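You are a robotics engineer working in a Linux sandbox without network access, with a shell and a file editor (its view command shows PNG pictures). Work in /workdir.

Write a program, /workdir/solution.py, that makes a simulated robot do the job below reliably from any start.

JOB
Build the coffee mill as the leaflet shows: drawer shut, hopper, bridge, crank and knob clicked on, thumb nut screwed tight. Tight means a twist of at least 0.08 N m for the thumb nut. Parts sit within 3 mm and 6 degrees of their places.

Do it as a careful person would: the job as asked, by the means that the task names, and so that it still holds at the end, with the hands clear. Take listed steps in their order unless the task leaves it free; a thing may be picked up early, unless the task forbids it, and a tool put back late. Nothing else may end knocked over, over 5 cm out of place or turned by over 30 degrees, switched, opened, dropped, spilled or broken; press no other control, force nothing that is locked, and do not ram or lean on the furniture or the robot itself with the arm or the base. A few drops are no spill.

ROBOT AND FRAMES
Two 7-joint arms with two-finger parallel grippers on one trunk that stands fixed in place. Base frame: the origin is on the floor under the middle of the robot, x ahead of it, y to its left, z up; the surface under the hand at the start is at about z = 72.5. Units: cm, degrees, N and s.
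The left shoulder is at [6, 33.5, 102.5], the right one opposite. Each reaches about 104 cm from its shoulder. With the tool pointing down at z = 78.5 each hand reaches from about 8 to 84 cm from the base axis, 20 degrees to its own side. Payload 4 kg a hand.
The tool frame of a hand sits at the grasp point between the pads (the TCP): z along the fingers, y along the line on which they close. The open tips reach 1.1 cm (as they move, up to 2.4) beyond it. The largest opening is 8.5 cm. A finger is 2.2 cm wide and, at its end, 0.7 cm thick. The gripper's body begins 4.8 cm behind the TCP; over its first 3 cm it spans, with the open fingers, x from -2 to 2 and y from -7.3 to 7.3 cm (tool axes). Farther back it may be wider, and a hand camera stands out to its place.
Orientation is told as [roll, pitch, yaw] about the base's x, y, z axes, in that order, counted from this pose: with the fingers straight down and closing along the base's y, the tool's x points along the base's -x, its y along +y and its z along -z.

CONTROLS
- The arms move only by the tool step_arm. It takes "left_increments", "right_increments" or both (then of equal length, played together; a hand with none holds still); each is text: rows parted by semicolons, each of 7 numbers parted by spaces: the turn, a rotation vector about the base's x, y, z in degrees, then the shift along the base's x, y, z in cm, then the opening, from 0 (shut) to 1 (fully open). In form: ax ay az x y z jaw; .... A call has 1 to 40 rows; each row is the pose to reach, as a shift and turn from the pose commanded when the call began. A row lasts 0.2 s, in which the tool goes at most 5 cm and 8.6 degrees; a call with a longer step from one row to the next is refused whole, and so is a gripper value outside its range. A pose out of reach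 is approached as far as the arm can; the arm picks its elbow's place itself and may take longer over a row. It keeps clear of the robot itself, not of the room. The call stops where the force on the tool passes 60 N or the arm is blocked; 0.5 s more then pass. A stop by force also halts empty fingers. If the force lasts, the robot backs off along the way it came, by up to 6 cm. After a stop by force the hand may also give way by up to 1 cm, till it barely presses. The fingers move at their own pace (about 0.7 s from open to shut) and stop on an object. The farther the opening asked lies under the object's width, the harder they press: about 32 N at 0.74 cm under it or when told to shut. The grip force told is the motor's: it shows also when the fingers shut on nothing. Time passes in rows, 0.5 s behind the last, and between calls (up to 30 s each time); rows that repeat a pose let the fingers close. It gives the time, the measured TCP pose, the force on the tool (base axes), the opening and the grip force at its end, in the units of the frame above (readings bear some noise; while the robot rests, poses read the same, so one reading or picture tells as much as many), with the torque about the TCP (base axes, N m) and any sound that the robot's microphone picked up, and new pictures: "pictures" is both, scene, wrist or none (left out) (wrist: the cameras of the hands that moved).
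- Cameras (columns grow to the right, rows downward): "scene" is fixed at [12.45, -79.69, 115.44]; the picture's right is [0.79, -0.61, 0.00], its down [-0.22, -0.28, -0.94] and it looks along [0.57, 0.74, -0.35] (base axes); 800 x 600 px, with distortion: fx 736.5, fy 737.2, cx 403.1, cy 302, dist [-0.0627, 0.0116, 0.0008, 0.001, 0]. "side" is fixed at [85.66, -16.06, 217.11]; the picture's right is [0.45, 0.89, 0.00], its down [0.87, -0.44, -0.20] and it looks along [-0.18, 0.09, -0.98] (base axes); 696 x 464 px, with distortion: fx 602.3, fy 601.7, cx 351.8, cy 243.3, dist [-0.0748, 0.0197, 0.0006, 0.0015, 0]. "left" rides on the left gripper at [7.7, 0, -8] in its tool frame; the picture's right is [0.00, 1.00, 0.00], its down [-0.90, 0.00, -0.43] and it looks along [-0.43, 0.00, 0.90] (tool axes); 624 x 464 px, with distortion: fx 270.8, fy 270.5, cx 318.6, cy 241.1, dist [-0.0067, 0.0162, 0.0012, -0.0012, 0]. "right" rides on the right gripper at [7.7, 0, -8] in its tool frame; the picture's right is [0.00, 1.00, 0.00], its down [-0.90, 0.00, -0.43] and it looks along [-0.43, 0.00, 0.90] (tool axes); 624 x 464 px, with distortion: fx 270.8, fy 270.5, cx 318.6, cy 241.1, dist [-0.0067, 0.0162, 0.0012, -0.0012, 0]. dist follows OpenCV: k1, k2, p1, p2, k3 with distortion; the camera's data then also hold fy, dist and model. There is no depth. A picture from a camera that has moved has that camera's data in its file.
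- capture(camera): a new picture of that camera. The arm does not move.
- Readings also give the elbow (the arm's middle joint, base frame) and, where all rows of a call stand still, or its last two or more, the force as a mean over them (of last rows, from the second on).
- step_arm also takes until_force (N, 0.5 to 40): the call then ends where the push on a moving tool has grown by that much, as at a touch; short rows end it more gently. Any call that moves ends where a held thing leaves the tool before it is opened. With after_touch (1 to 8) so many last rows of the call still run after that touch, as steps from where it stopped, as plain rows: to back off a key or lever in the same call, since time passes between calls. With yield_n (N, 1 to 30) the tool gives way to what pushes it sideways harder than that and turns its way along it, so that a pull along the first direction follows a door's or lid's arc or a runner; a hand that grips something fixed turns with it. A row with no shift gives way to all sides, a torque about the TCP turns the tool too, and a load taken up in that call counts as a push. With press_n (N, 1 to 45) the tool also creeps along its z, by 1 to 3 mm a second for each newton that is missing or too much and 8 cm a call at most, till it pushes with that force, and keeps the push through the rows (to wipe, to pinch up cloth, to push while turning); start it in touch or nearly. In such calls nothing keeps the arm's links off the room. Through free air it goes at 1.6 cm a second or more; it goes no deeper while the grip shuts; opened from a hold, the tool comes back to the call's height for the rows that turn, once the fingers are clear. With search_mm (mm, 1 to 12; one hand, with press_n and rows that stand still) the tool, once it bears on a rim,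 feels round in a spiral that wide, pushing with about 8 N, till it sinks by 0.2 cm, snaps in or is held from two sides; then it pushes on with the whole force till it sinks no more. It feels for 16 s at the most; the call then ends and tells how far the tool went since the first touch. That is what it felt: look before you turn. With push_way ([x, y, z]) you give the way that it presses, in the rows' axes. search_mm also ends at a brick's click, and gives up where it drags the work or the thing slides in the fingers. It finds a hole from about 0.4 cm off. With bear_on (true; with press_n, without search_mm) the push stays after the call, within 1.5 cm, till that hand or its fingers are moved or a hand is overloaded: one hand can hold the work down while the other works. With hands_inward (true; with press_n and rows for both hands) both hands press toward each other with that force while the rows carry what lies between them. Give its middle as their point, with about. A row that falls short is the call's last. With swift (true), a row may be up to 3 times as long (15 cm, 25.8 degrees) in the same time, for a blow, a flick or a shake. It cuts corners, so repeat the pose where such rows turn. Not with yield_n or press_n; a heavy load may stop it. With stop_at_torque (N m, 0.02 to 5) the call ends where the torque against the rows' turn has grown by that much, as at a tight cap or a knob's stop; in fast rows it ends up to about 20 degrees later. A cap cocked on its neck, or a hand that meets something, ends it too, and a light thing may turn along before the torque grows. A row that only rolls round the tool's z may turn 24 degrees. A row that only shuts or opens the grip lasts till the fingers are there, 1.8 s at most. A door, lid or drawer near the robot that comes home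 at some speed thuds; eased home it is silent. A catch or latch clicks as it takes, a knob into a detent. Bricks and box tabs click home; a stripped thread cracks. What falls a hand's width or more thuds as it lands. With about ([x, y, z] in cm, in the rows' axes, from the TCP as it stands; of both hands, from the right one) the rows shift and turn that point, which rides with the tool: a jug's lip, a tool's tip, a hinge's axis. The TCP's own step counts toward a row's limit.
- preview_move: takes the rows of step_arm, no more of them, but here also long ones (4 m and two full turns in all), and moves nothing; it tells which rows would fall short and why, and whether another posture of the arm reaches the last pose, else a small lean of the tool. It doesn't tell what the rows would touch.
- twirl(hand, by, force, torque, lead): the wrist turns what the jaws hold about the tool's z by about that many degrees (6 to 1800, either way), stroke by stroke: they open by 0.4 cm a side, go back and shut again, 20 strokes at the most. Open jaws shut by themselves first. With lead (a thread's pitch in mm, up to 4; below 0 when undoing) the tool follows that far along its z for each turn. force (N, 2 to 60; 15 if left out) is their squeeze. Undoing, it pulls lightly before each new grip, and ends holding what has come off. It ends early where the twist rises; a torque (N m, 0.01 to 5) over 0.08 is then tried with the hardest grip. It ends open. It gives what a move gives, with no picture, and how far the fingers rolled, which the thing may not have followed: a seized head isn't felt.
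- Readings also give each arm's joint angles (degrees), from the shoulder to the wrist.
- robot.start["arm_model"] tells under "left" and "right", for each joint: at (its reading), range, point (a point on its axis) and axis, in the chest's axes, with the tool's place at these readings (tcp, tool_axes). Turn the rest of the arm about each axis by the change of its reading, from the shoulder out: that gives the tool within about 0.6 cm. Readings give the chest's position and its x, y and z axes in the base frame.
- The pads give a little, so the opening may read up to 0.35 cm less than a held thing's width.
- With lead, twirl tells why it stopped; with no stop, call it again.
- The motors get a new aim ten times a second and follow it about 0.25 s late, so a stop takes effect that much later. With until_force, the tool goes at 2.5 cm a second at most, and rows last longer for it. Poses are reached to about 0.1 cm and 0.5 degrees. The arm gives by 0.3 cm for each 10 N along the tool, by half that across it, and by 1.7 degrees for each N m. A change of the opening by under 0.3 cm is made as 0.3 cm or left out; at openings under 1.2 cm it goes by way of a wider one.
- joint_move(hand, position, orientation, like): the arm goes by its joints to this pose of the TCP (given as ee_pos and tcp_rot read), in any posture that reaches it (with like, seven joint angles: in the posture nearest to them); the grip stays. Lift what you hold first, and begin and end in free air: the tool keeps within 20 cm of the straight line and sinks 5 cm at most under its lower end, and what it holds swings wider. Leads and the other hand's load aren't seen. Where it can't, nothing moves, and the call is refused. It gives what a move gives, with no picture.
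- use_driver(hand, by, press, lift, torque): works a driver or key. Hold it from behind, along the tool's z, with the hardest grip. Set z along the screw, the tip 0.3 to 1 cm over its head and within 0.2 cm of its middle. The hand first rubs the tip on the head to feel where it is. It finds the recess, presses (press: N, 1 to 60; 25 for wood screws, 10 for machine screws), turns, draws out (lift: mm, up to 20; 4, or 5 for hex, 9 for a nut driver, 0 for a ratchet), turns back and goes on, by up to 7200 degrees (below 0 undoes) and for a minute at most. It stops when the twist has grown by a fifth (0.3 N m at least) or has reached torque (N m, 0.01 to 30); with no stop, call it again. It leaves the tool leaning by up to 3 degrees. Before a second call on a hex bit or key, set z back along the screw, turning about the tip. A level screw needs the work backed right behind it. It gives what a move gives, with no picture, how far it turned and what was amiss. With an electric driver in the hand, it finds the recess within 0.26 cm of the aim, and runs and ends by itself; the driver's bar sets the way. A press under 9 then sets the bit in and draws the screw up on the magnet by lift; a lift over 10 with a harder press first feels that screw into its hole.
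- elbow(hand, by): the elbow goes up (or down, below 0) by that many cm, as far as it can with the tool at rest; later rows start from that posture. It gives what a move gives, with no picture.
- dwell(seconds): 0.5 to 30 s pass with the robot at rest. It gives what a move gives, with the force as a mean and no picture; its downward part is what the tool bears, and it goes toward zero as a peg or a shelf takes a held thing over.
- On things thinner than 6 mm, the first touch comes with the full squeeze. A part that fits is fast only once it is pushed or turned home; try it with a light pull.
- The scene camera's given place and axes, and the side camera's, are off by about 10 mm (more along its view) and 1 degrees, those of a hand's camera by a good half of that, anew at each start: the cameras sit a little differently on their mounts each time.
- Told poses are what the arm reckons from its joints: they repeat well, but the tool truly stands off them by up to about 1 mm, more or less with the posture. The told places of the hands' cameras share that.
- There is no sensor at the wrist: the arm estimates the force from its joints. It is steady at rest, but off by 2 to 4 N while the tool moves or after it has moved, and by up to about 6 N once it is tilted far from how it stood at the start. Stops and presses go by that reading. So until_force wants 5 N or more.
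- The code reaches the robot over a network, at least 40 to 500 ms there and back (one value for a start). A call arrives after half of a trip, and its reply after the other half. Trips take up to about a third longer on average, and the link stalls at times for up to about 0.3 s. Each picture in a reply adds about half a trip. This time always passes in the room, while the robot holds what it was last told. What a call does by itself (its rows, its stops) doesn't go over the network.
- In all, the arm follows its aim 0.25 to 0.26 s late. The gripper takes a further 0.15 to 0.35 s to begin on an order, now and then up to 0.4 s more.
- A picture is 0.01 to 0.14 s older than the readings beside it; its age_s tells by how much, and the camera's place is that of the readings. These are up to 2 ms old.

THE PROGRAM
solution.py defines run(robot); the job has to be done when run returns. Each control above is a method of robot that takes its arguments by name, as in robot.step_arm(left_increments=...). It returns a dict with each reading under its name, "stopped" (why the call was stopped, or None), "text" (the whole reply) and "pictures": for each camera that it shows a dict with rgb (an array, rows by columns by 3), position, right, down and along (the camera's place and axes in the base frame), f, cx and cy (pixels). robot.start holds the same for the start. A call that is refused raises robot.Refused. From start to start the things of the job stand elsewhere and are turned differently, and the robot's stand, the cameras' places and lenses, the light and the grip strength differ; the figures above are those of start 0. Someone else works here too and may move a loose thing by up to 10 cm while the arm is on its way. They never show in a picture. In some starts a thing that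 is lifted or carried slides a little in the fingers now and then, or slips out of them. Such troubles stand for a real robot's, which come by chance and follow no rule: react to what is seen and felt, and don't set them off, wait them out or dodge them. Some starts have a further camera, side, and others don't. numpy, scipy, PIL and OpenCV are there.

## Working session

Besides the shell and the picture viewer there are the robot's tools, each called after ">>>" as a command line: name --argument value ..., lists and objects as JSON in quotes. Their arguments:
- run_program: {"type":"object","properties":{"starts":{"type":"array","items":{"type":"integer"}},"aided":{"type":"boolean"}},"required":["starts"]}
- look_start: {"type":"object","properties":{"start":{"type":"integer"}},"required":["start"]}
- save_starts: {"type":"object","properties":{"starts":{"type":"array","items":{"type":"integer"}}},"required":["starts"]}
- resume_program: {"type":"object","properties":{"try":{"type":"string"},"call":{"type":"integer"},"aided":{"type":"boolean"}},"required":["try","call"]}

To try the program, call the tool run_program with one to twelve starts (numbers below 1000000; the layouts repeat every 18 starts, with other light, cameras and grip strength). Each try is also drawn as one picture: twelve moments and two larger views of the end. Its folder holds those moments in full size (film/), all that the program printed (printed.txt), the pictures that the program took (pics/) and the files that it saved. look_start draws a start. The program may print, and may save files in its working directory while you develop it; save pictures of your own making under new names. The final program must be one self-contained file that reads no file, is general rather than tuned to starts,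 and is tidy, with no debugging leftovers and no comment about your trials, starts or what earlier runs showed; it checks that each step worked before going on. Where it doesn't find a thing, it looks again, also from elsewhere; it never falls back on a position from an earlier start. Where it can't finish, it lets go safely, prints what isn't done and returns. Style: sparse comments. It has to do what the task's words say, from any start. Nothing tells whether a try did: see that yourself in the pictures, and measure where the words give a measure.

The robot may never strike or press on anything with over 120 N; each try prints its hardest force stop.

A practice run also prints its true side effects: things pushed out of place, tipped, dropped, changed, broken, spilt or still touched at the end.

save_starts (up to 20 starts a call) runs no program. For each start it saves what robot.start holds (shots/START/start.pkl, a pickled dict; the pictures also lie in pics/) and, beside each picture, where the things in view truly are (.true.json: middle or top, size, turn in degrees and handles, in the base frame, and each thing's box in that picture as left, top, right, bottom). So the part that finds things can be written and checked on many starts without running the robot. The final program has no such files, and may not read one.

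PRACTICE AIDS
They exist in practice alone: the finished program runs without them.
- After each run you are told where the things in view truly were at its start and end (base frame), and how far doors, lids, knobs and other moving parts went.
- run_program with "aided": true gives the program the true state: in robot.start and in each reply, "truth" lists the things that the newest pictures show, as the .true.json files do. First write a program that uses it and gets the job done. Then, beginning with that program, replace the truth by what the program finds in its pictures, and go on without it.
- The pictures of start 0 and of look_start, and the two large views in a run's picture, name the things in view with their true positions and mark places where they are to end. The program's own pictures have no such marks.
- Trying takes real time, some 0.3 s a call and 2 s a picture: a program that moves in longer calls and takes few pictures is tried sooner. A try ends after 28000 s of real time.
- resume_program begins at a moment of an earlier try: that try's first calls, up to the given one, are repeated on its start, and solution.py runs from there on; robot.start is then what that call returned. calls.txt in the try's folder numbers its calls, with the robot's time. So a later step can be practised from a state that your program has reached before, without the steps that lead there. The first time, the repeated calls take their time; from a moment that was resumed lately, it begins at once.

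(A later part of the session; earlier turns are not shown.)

>>> run_program --starts '[108,109,115,123]' --aided true

```text
start 108: the program ran to its end; ended at 1813 s after 788 calls; force stops 0; side effects: none; picture: runs/048_start108/film.png
truly, at the start (base frame, cm): coffee mill case middle [58.5, -5.7, 76.6], turned 171.0 degrees; grounds drawer middle [53.7, 24.0, 75.5], turned -74.0 degrees; burr ring middle [70.0, 35.1, 74.5], turned -121.0 degrees; burr spindle middle [72.8, 17.2, 79.1], turned -91.0 degrees; notched collar middle [78.0, -41.5, 72.9], turned -75.0 degrees; bean hopper middle [75.0, -22.3, 75.3], turned -28.0 degrees; bearing bridge middle [72.8, 26.4, 74.3], turned -20.0 degrees; mill crank middle [51.0, -31.3, 74.4], turned 162.0 degrees; thumb nut middle [52.5, -40.1, 73.8], turned -23.0 degrees; crank knob middle [79.8, -34.6, 73.7], turned 26.0 degrees; green prep board middle [61.5, -29.9, 72.9], turned -104.0 degrees; cream prep board middle [62.9, 22.9, 73.4], turned -91.0 degrees
truly, at the end (base frame, cm): coffee mill case middle [63.9, -0.5, 76.6], turned -90.0 degrees; grounds drawer middle [61.2, -0.5, 75.9], turned -90.0 degrees; burr ring middle [63.6, -0.5, 80.2], turned -35.0 degrees; burr spindle middle [63.6, -0.5, 83.5], turned -14.0 degrees; notched collar middle [63.6, -0.5, 86.5], turned 63.0 degrees; bean hopper middle [63.6, -0.5, 82.7], turned -113.0 degrees; bearing bridge middle [63.6, -0.5, 85.1], turned -89.0 degrees; mill crank middle [63.7, -4.4, 88.0], turned -88.0 degrees; thumb nut middle [63.6, -0.6, 89.1], turned 29.0 degrees; crank knob middle [63.8, -8.4, 89.6], turned -85.0 degrees; green prep board middle [61.5, -29.9, 72.9], turned -104.0 degrees
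Trouble: the drawer was dropped on purpose.
Trouble: the ring was dropped on purpose.
Trouble: the spindle was dropped on purpose.
Trouble: the spindle slipped out of the fingers.
Trouble: the hopper was dropped on purpose.
Trouble: the bridge was dropped on purpose.
Trouble: the collar was dropped on purpose.
Trouble: the collar slipped out of the fingers.
Trouble: the crank was dropped on purpose.
Trouble: the nut slipped out of the fingers.
Trouble: the knob was dropped on purpose.
Trouble: the knob does not go in.
The coffee mill is built.
calls 788 t 1813.1 cpu 207

start 109: the program ran to its end; ended at 2361 s after 855 calls; force stops 0; side effects: none; picture: runs/048_start109/film.png
truly, at the start (base frame, cm): coffee mill case middle [58.3, -4.9, 76.6], turned 82.0 degrees; grounds drawer middle [61.2, 17.7, 75.5], turned 8.0 degrees; burr ring middle [51.9, 31.5, 74.8], turned 178.0 degrees; burr spindle middle [74.3, 19.0, 79.1], turned -88.0 degrees; notched collar middle [71.5, -34.2, 73.7], turned 150.0 degrees; bean hopper middle [76.7, -20.1, 75.1], turned -180.0 degrees; bearing bridge middle [73.9, 28.0, 74.3], turned 42.0 degrees; mill crank middle [61.4, -23.8, 74.4], turned 61.0 degrees; thumb nut middle [65.3, -37.9, 74.2], turned -9.0 degrees; crank knob middle [74.5, -45.8, 73.7], turned -86.0 degrees; cream prep board middle [64.1, 24.2, 73.4], turned -88.0 degrees; green prep board middle [65.0, -32.1, 72.9], turned -91.0 degrees
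truly, at the end (base frame, cm): coffee mill case middle [63.9, -5.1, 76.6], turned -91.0 degrees; grounds drawer middle [61.1, -5.1, 75.9], turned -91.0 degrees; burr ring middle [63.5, -5.0, 80.2], turned -118.0 degrees; burr spindle middle [63.5, -5.1, 83.5], turned -96.0 degrees; notched collar middle [63.6, -5.1, 86.5], turned 108.0 degrees; bean hopper middle [63.6, -5.1, 82.7], turned 25.0 degrees; bearing bridge middle [63.6, -5.1, 85.1], turned -90.0 degrees; mill crank middle [63.5, -9.0, 88.0], turned -91.0 degrees; thumb nut middle [63.5, -5.2, 89.1], turned -65.0 degrees; crank knob middle [63.4, -13.0, 89.6], turned -52.0 degrees; green prep board middle [65.0, -32.1, 72.9], turned -91.0 degrees
Trouble: the drawer was dropped on purpose.
Trouble: the drawer is not in its place.
Trouble: the drawer is not in its place.
Trouble: the ring was dropped on purpose.
Trouble: the spindle was dropped on purpose.
Trouble: the hopper was dropped on purpose.
Trouble: the bridge was dropped on purpose.
Trouble: the collar was dropped on purpose.
Trouble: the crank was dropped on purpose.
Trouble: the nut was dropped on purpose.
Trouble: the knob was dropped on purpose.
The coffee mill is built.
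calls 855 t 2360.5 cpu 255

start 115: the program ran to its end; ended at 2253 s after 865 calls; force stops 0; side effects: none; picture: runs/048_start115/film.png
truly, at the start (base frame, cm): coffee mill case middle [69.5, -4.1, 76.6], turned -105.0 degrees; grounds drawer middle [50.0, 15.4, 75.3], turned 53.0 degrees; burr ring middle [59.7, 29.8, 74.8], turned 156.0 degrees; burr spindle middle [72.7, 21.8, 79.1], turned -93.0 degrees; notched collar middle [56.2, -37.7, 73.7], turned 88.0 degrees; bean hopper middle [77.7, -18.8, 75.0], turned 86.0 degrees; bearing bridge middle [64.1, 17.8, 74.0], turned 28.0 degrees; mill crank middle [70.8, -30.8, 74.4], turned 12.0 degrees; thumb nut middle [51.8, -20.0, 74.2], turned 118.0 degrees; crank knob middle [61.5, -30.8, 74.5], turned -154.0 degrees; green prep board middle [62.5, -29.6, 72.9], turned -85.0 degrees; yellow beaker middle [73.5, -50.0, 76.9], turned -90.0 degrees; cream prep board middle [63.0, 27.8, 73.4], turned -93.0 degrees
truly, at the end (base frame, cm): coffee mill case middle [61.7, -4.5, 76.6], turned -87.0 degrees; grounds drawer middle [59.0, -4.7, 75.9], turned -87.0 degrees; burr ring middle [61.4, -4.5, 80.2], turned 129.0 degrees; burr spindle middle [61.4, -4.6, 83.5], turned -49.0 degrees; notched collar middle [61.4, -4.6, 86.5], turned 50.0 degrees; bean hopper middle [61.4, -4.5, 82.7], turned 57.0 degrees; bearing bridge middle [61.4, -4.5, 85.1], turned 93.0 degrees; mill crank middle [61.7, -8.4, 88.0], turned -86.0 degrees; thumb nut middle [61.4, -4.6, 89.1], turned -146.0 degrees; crank knob middle [61.9, -12.4, 89.6], turned 8.0 degrees; green prep board middle [62.5, -29.6, 72.9], turned -85.0 degrees; cream prep board middle [63.0, 27.8, 73.4], turned -93.0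 degrees
Trouble: the drawer was dropped on purpose.
Trouble: the ring was dropped on purpose.
Trouble: the spindle was dropped on purpose.
Trouble: the hopper was dropped on purpose.
Trouble: the bridge was dropped on purpose.
Trouble: the bridge slipped out of the fingers.
Trouble: the bridge slipped out of the fingers.
Trouble: the collar was dropped on purpose.
Trouble: the crank was dropped on purpose.
Trouble: the crank slipped out of the fingers.
Trouble: the nut was dropped on purpose.
Trouble: the knob was dropped on purpose.
The coffee mill is built.
calls 865 t 2252.7 cpu 252

start 123: the program ran to its end; ended at 2444 s after 1053 calls; force stops 0; side effects: none; picture: runs/048_start123/film.png
truly, at the start (base frame, cm): coffee mill case middle [73.5, 16.2, 76.6], turned -179.0 degrees; grounds drawer middle [55.6, 24.9, 75.3], turned -102.0 degrees; burr ring middle [74.3, 40.1, 74.8], turned 77.0 degrees; burr spindle middle [72.5, 32.0, 79.1], turned -90.0 degrees; notched collar middle [74.9, -23.7, 73.7], turned -103.0 degrees; bean hopper middle [77.5, -11.1, 75.1], turned 63.0 degrees; bearing bridge middle [49.8, 49.9, 74.0], turned 158.0 degrees; mill crank middle [62.2, -15.5, 74.4], turned 81.0 degrees; thumb nut middle [49.9, -11.3, 74.2], turned -27.0 degrees; crank knob middle [56.7, -22.2, 74.5], turned 37.0 degrees; cream prep board middle [62.5, 37.5, 73.4], turned -90.0 degrees; green prep board middle [62.4, -20.0, 72.9], turned -85.0 degrees
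truly, at the end (base frame, cm): coffee mill case middle [61.4, 2.7, 76.6], turned -91.0 degrees; grounds drawer middle [58.7, 2.7, 75.9], turned -91.0 degrees; burr ring middle [61.2, 2.7, 80.2], turned 141.0 degrees; burr spindle middle [62.5, 11.5, 77.3], turned -45.0 degrees; notched collar middle [74.9, -23.7, 73.7], turned -103.0 degrees; bean hopper middle [77.5, -11.1, 75.1], turned 63.0 degrees; bearing bridge middle [49.8, 49.9, 74.0], turned 158.0 degrees; mill crank middle [62.2, -15.5, 74.4], turned 81.0 degrees; thumb nut middle [49.9, -11.3, 74.2], turned -27.0 degrees; crank knob middle [56.7, -22.2, 74.5], turned 37.0 degrees; cream prep board middle [62.5, 37.5, 73.4], turned -90.0 degrees
Trouble: the drawer was dropped on purpose.
Trouble: the ring was dropped on purpose.
Trouble: the spindle was dropped on purpose.
Trouble: the spindle was not found.
Trouble: the spindle was not found.
Trouble: the spindle was not found.
Trouble: the spindle was not found.
Trouble: the spindle was not found.
Trouble: the spindle was not found.
Trouble: the spindle was not found.
Trouble: the spindle was not found.
Trouble: the spindle was not found.
Trouble: the spindle was not found.
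Trouble: the spindle was not found.
Not done: spindle, hopper, bridge, collar, crank, nut, knob
calls 1053 t 2444.0 cpu 398
```

```bash
cd /workdir && wc -l src/*.py && cat src/a_geometry.py src/b_shapes.py
```

```text
  103 src/a_geometry.py
  190 src/b_shapes.py
  226 src/c_vision.py
  203 src/d_scene.py
  230 src/e_robot.py
  573 src/f_job.py
 1525 total
"""Builds the coffee mill. Parts are found by matching their outlines in the hand cameras' pictures."""
import copy
import itertools
from dataclasses import dataclass
from functools import lru_cache

import cv2
import numpy as np
from scipy.spatial.transform import Rotation

TABLE = 72.5
UP = np.array([0.0, 0.0, 1.0])
TOOL_DOWN = np.diag([-1.0, 1.0, -1.0])


class Trouble(Exception):
    pass


class Slip(Trouble):
    pass


# ---------------------------------------------------------------- geometry

def turn(vector):
    return cv2.Rodrigues(np.radians(np.asarray(vector, float)))[0]


def turn_of(matrix):
    return np.degrees(Rotation.from_matrix(matrix).as_rotvec())


def norm(v):
    return np.linalg.norm(v, axis=-1)


def unit(v):
    return np.asarray(v, float) / max(norm(v), 1e-9)


def wrap(angle, period=360.0):
    return (angle + period / 2) % period - period / 2


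def swing(a, b):
    """The shortest turn that takes direction a to direction b."""
    axis = np.cross(a, b)
    return unit(axis) * np.degrees(np.arctan2(norm(axis), a @ b))


def grid(*axes):
    return np.stack(np.meshgrid(*axes, indexing="ij"), -1).reshape(-1, len(axes))


def span(reach, step):
    return np.arange(-round(reach / step), round(reach / step) + 1) * step


class Pose:
    def __init__(self, p=(0, 0, 0), R=None):
        self.p = np.array(p, float)
        self.R = np.eye(3) if R is None else np.array(R, float)

    def __matmul__(self, other):
        if isinstance(other, Pose):
            return Pose(self.p + self.R @ other.p, self.R @ other.R)
        return np.asarray(other, float) @ self.R.T + self.p

    def inv(self):
        return Pose(-self.R.T @ self.p, self.R.T)

    def moved(self, shift):
        return Pose(self.p + shift, self.R)

    def raised(self, height):
        return self.moved(UP * height)

    def backed(self, distance):
        return self.moved(-distance * self.R[:, 2])

    def turned(self, vector, pivot):
        return Pose(pivot, turn(vector)) @ self.moved(-np.asarray(pivot, float))

    @property
    def yaw(self):
        return np.degrees(np.arctan2(self.R[1, 0] - self.R[0, 1], self.R[0, 0] + self.R[1, 1]))

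    @property
    def tilt(self):
        return np.degrees(np.arccos(np.clip(self.R[2, 2], -1, 1)))


def flat(x, y, z, yaw=0.0):
    return Pose((x, y, z), turn((0, 0, yaw)))


def spin(angle):
    return flat(0, 0, 0, angle)


def tool_pose(p, yaw=0.0, lean=(0, 0, 0)):
    return Pose(p, turn(lean) @ turn((0, 0, yaw)) @ TOOL_DOWN)
from a_geometry import *


# ---------------------------------------------------------------- shapes

class Block:
    """With cut, a solid is a hollow that is open in that direction."""

    def __init__(self, x, y, z, cut=None):
        self.low, self.high = np.array([x, y, z], float).T
        self.corners = grid(x, y, z)
        self.cut = cut

    def depth(self, points):
        return np.minimum(points - self.low, self.high - points).min(-1)

    def skin(self, step):
        points = grid(*(np.linspace(a, b, int(np.ceil((b - a) / step)) + 1) for a, b in zip(self.low, self.high)))
        return points[self.depth(points) < 0.01]

    def edges(self, step):
        axes = np.eye(3)
        for k in range(3):
            i, j = (k + 1) % 3, (k + 2) % 3
            count = max(1, round((self.high[k] - self.low[k]) / step))
            for a, b in grid((-1, 1), (-1, 1)):
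                p = np.zeros((count, 3))
                p[:, k] = self.low[k] + (np.arange(count) + 0.5) / count * (self.high[k] - self.low[k])
                p[:, i] = (self.high if a > 0 else self.low)[i]
                p[:, j] = (self.high if b > 0 else self.low)[j]
                yield p, axes[k], a * axes[i], b * axes[j], True


class Lathe:
    """A profile of (radius, height) corners, anticlockwise, turned about its z."""
    CELL = 0.02

    def __init__(self, profile, pose=None, cut=None):
        self.profile = np.array(profile, float)
        self.pose = pose or Pose()
        self.cut = cut
        self.corners = np.concatenate([self.pose.p + self.ring(np.arange(16) * np.pi / 8, r, z) for r, z in profile])
        self.low = self.profile[:, 1].min() - 0.3
        cells = np.round((self.profile - (0, self.low)) / self.CELL).astype(np.int32)
        inner = cv2.fillPoly(np.zeros(cells.max(0)[::-1] + 16, np.uint8), [cells], 1)
        self.field = self.CELL * (cv2.distanceTransform(inner, cv2.DIST_L2, 3) - cv2.distanceTransform(1 - inner, cv2.DIST_L2, 3))

    def ring(self, angle, r, z):
        return np.stack(np.broadcast_arrays(r * np.cos(angle), r * np.sin(angle), z), -1) @ self.pose.R.T

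    def depth(self, points):
        q = self.pose.inv() @ points
        cells = np.array([q[..., 2] - self.low, np.hypot(q[..., 0], q[..., 1])]) / self.CELL + 0.5
        rows, cols = (np.clip(c, 0, size - 1) for c, size in zip(cells, self.field.shape))
        return self.field[rows.astype(int), cols.astype(int)] - self.CELL * np.hypot(cells[0] - rows, cells[1] - cols)

    def edges(self, step):
        runs = np.roll(self.profile, -1, 0) - self.profile
        normals = runs[:, ::-1] * (1, -1) / norm(runs)[:, None]
        for k, (r, z) in enumerate(self.profile):
            if r > 0:
                count = max(12, round(2 * np.pi * r / step))
                a = np.arange(count) * 2 * np.pi / count
                yield (self.pose.p + self.ring(a, r, z), self.ring(a + np.pi / 2, 1, 0), self.ring(a, *normals[k - 1]),
                       self.ring(a, *normals[k]), normals[k - 1] @ normals[k] < 0.7)
            length = norm(runs[k])
            if normals[k, 0] > 0.05 and length > 0.15 and not self.cut:
                count, half = max(1, round(length / step)), np.pi / 48
                a = np.repeat(np.arange(48) * 2 * half, count)
                along = self.profile[k] + np.tile((np.arange(count) + 0.5) / count, 48)[:, None] * runs[k]
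                yield (self.pose.p + self.ring(a, *along.T), self.ring(a, *runs[k] / length), self.ring(a - half, *normals[k]),
                       self.ring(a + half, *normals[k]), False)


def tube(inner, outer, low, high, x=0.0, cut=None):
    return Lathe([(inner, low), (outer, low), (outer, high), (inner, high)], Pose((x, 0, 0)), cut)


class Shape:
    def __init__(self, colour, step, *solids):
        self.colour, self.solids, self.sights = colour, solids, {}
        columns = []
        for solid in solids:
            for p, tangent, a, b, sharp in solid.edges(step):
                if solid.cut:
                    a, b = (np.where((u @ solid.cut > 0.1)[..., None], u, -u) for u in (a, b))
                columns.append([np.broadcast_to(v, p.shape) for v in (p, tangent, a, b)] + [np.full(len(p), sharp)])
        columns = [np.concatenate(c) for c in zip(*columns)]
        surface = np.abs(self.depth(columns[0])) < 0.035
        self.points, self.tangents, self.side_a, self.side_b, self.sharp = (c[surface] for c in columns)
        self.low, self.high = self.points.min(0), self.points.max(0)
        self.middle, self.radius = (self.low + self.high) / 2, norm(self.high - self.low) / 2
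        self.ray = np.arange(0.1, 2 * self.radius, step * 0.6)
        cloud = np.random.default_rng(0).uniform(self.low, self.high, (3000, 3))
        self.inside = cloud[self.depth(cloud) > 0.06][:40]

    def depth(self, points):
        """How far inside the points are; below zero outside."""
        depth = self.solids[0].depth(points)
        for s in self.solids[1:]:
            if s.cut:
                depth = np.minimum(depth, -np.maximum(s.depth(points), s.depth(points - s.cut)))
            else:
                depth = np.maximum(depth, s.depth(points))
        return depth

    def piece(self, axis, low, high):
        """The same shape with only the edges between these bounds."""
        twin, keep = copy.copy(self), (self.points[:, axis] > low) & (self.points[:, axis] < high)
        for name in ("points", "tangents", "side_a", "side_b", "sharp"):
            setattr(twin, name, getattr(self, name)[keep])
        twin.sights = {}
        return twin

    def seen_from(self, eye, grain):
        """Indices of the edge points that show from there, and which of them are outlines."""
        key = (grain, *np.round(unit(eye - self.middle) / grain), round(np.log(norm(eye - self.middle)) / grain / 3))
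        if key not in self.sights:
            rays = (eye - self.points) / norm(eye - self.points)[:, None]
            a, b = (rays * self.side_a).sum(1) > 0, (rays * self.side_b).sum(1) > 0
            index = np.flatnonzero(((a != b) | (a & self.sharp)) & (np.abs((rays * self.tangents).sum(1)) < 0.96))
            depth = self.depth(self.points[index, None] + rays[index, None] * self.ray[:, None])
            index = index[(depth < 0.05 - 0.04 * np.minimum(self.ray, 4)).all(1)]
            self.sights[key] = index, (a != b)[index]
        return self.sights[key]


# Colours as bounds on log(red / green), log(blue / green) and log(green).
BRASS = (-0.1, -3.0, 3.0), (0.7, -0.55, 6.0)
IRON = (-0.2, -0.36, 0.0), (0.22, 0.2, 4.75)
STEEL = (-0.2, -0.75, 0.0), (0.4, 0.2, 4.75)
WALNUT = (0.2, -0.65, 0.0), (0.7, -0.05, 5.3)
GLOSSY_WALNUT = (0.08, -0.65, 0.0), (0.7, 0.0, 5.3)
BEECH = (0.08, -0.75, 3.8), (0.45, -0.2, 6.0)
GREEN = (-0.35, -0.45, 4.2), (-0.06, -0.05, 6.0)
CREAM = (-0.05, -0.28, 4.6), (0.15, 0.05, 6.0)
PAPER = (-0.1, -0.28, 4.2), (0.18, 0.1, 6.0)
FINGERS, WHITE_BALANCE = np.array([0.095, -0.14, 3.75]), np.array([0.7, 0.5, 0.0])
PLASTICS = ((0.1, -3.0, 3.6), (0.5, -0.85, 6.0)), ((-1.3, -1.3, 3.4), (-0.25, -0.5, 6.0)), ((0.1, 0.15, 3.2), (0.8, 0.9, 6.0))

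LID = Shape(GLOSSY_WALNUT, 0.3, Block((-5.92, 5.92), (-5.92, 5.92), (6.15, 8.2)))
CASE = Shape(WALNUT, 0.4, *LID.solids, Block((-5.4, 5.4), (-5.4, 5.4), (1.1, 6.2)), Block((-6.5, 6.5), (-5.85, 6.5), (0.0, 1.2)),
             Block((-3.77, 3.77), (-5.4, 4.5), (1.2, 5.2), cut=(0, -1, 0)), tube(0, 2.18, 6.2, 8.2, cut=(0, 0, 1)))
PULL = Shape(BRASS, 0.15, Lathe([(0, 0.7), (0.4, 0.7), (0.4, 1.5), (1.0, 1.85), (1.0, 2.55), (0.7, 2.9), (0, 2.9)], Pose((0, 0, 2.2), turn((90, 0, 0)))))
DRAWER = Shape(BEECH, 0.35, Block((-3.7, 3.7), (-0.1, 8.8), (0.0, 3.72)), Block((-3.3, 3.3), (-0.05, 8.8), (0.38, 3.72), cut=(0, 0.6, 0.6)),
               Block((-3.35, 3.35), (8.78, 9.2), (0.2, 3.54)), Block((-4.34, 4.34), (-0.76, -0.06), (0.0, 4.35)), *PULL.solids)
RING = Shape(STEEL, 0.2, Lathe([(1.44, 0), (1.82, 0), (2.03, 0.21), (2.03, 3.0), (1.62, 3.0)]))
SPINDLE = Shape(STEEL, 0.2, Lathe([(0, 0), (0.2, 0), (0.33, 0.15), (0.33, 0.95), (1.25, 0.95), (1.25, 1.65), (0.55, 3.5), (0.49, 3.5),
                                   (0.49, 8.9), (0.37, 8.9), (0.37, 10.2), (0.29, 10.2), (0.29, 11.0), (0.19, 11.15), (0, 11.15)]))
HOPPER = Shape(BRASS, 0.3, Lathe([(2.12, 0), (2.98, 0), (2.98, 0.21), (2.5, 0.26), (2.5, 1.1), (2.95, 1.4), (3.61, 1.9), (4.1, 2.5),
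                                  (4.34, 3.2), (4.43, 4.0), (4.25, 4.0), (4.12, 3.2), (3.85, 2.55), (3.36, 2.0), (2.12, 1.24)]))
BRIDGE = Shape(IRON, 0.2, tube(0.63, 1.07, 0.74, 2.08),
               Block((-4.91, -0.8), (-0.68, 0.68), (0.76, 1.18)), Block((0.8, 4.91), (-0.68, 0.68), (0.76, 1.18)),
               Block((-4.91, -4.56), (-0.68, 0.68), (0, 0.86)), Block((4.56, 4.91), (-0.68, 0.68), (0, 0.86)))
COLLAR = Shape(BRASS, 0.15, tube(0.63, 1.45, 0, 0.8))
CRANK = Shape(IRON, 0.2, tube(0.48, 0.96, 0, 1.17), Block((0.7, 7.3), (-0.57, 0.57), (0.38, 0.8)), tube(0, 0.78, 0.07, 1.02, 7.7),
              Lathe([(0, 0.8), (0.32, 0.8), (0.32, 2.08), (0.22, 2.2), (0, 2.2)], Pose((7.7, 0, 0))))
NUT = Shape(BRASS, 0.15, Lathe([(0.33, 0), (1.17, 0), (1.17, 1.14), (0.87, 1.14), (0.8, 1.44), (0.47, 1.7), (0, 1.8), (0, 0.9), (0.33, 0.9)]))
KNOB = Shape(BEECH, 0.15, Lathe([(0.42, 0), (0.86, 0), (0.86, 1.4), (1.13, 1.7), (1.31, 2.05), (1.34, 2.5), (1.2, 2.9), (0.9, 3.25),
                                 (0.45, 3.44), (0, 3.5), (0, 1.3), (0.42, 1.3)]))
BOARDS = [Shape(colour, 1.0, Block((-11, 11), (-15, 15), (0, 0.8))) for colour in (CREAM, GREEN)]
BEAKERS = [Shape(colour, 0.4, Lathe([(0, 0), (2.5, 0), (2.87, 8.8), (2.62, 8.8), (2.3, 0.5), (0, 0.5)])) for colour in PLASTICS]
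LEAFLET = Shape(PAPER, 1.0, Block((0, 0.3), (-21, 21), (0, 28.1)))
SOCKET = Shape(CREAM, 0.3, tube(0.4, 1.5, -0.2, 0.8))
SHAFT, TIP, PIN = SPINDLE.piece(2, 3.6, 12), SPINDLE.piece(2, 9.05, 12), CRANK.piece(0, 5.5, 9)
LABEL, BESIDE_LABEL = (grid(across, [-6.0], (6.7, 7.1, 7.5)) for across in (span(2.2, 0.4), (-5.2, -4.6, -4, -3.4, 3.4, 4, 4.6, 5.2)))

OPEN = 8.5
CAMERA = Pose((7.7, 0.0, -8.02), turn((0, -25.5, 0)) @ turn((0, 0, 90)))


def tip_reach(gap):
    return np.sqrt(5.7 ** 2 - (gap / 2 - 0.6) ** 2) - 3.28


def finger_blocks(gap):
    half, tip = gap / 2, tip_reach(gap)
    finger = [(1.1, half + 0.75, tip - 1.5, tip), (1.1, half + 1.35, tip - 4.4, tip - 1.5), (1.5, half + 2.3, tip - 6.0, tip - 4.4),
              (1.9, max(half + 3.2, 5.0), -7.8, tip - 6.0)]
    return [Block((-x, x), sorted((side * half, side * y)), z) for x, y, *z in finger for side in (1, -1)]


@lru_cache(None)
def hand_points(gap):
    """Points on the hand in the tool's frame, and the room that each needs."""
    body = [Block((-2.2, 2.2), (-6.4, 6.4), (-10.3, -4.8)), Block((-3.8, 3.8), (-3.8, 3.8), (-30, -7.8)),
            Block((3.8, 10), (-1.3, 1.3), (-11.5, -8.2)), Block((-6, -3.5), (-2, 2), (-12, -8.3)), Block((3, 7.5), (-4.6, 4.6), (-17, -14.5))]
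    fingers = finger_blocks(gap)
    near, far = np.concatenate([b.skin(0.6) for b in fingers[:4]]), np.concatenate([b.skin(1.4) for b in fingers[4:] + body])
    return np.concatenate([near, far]), np.concatenate([np.full(len(near), 0.05), np.full(len(far), 0.4)])
```

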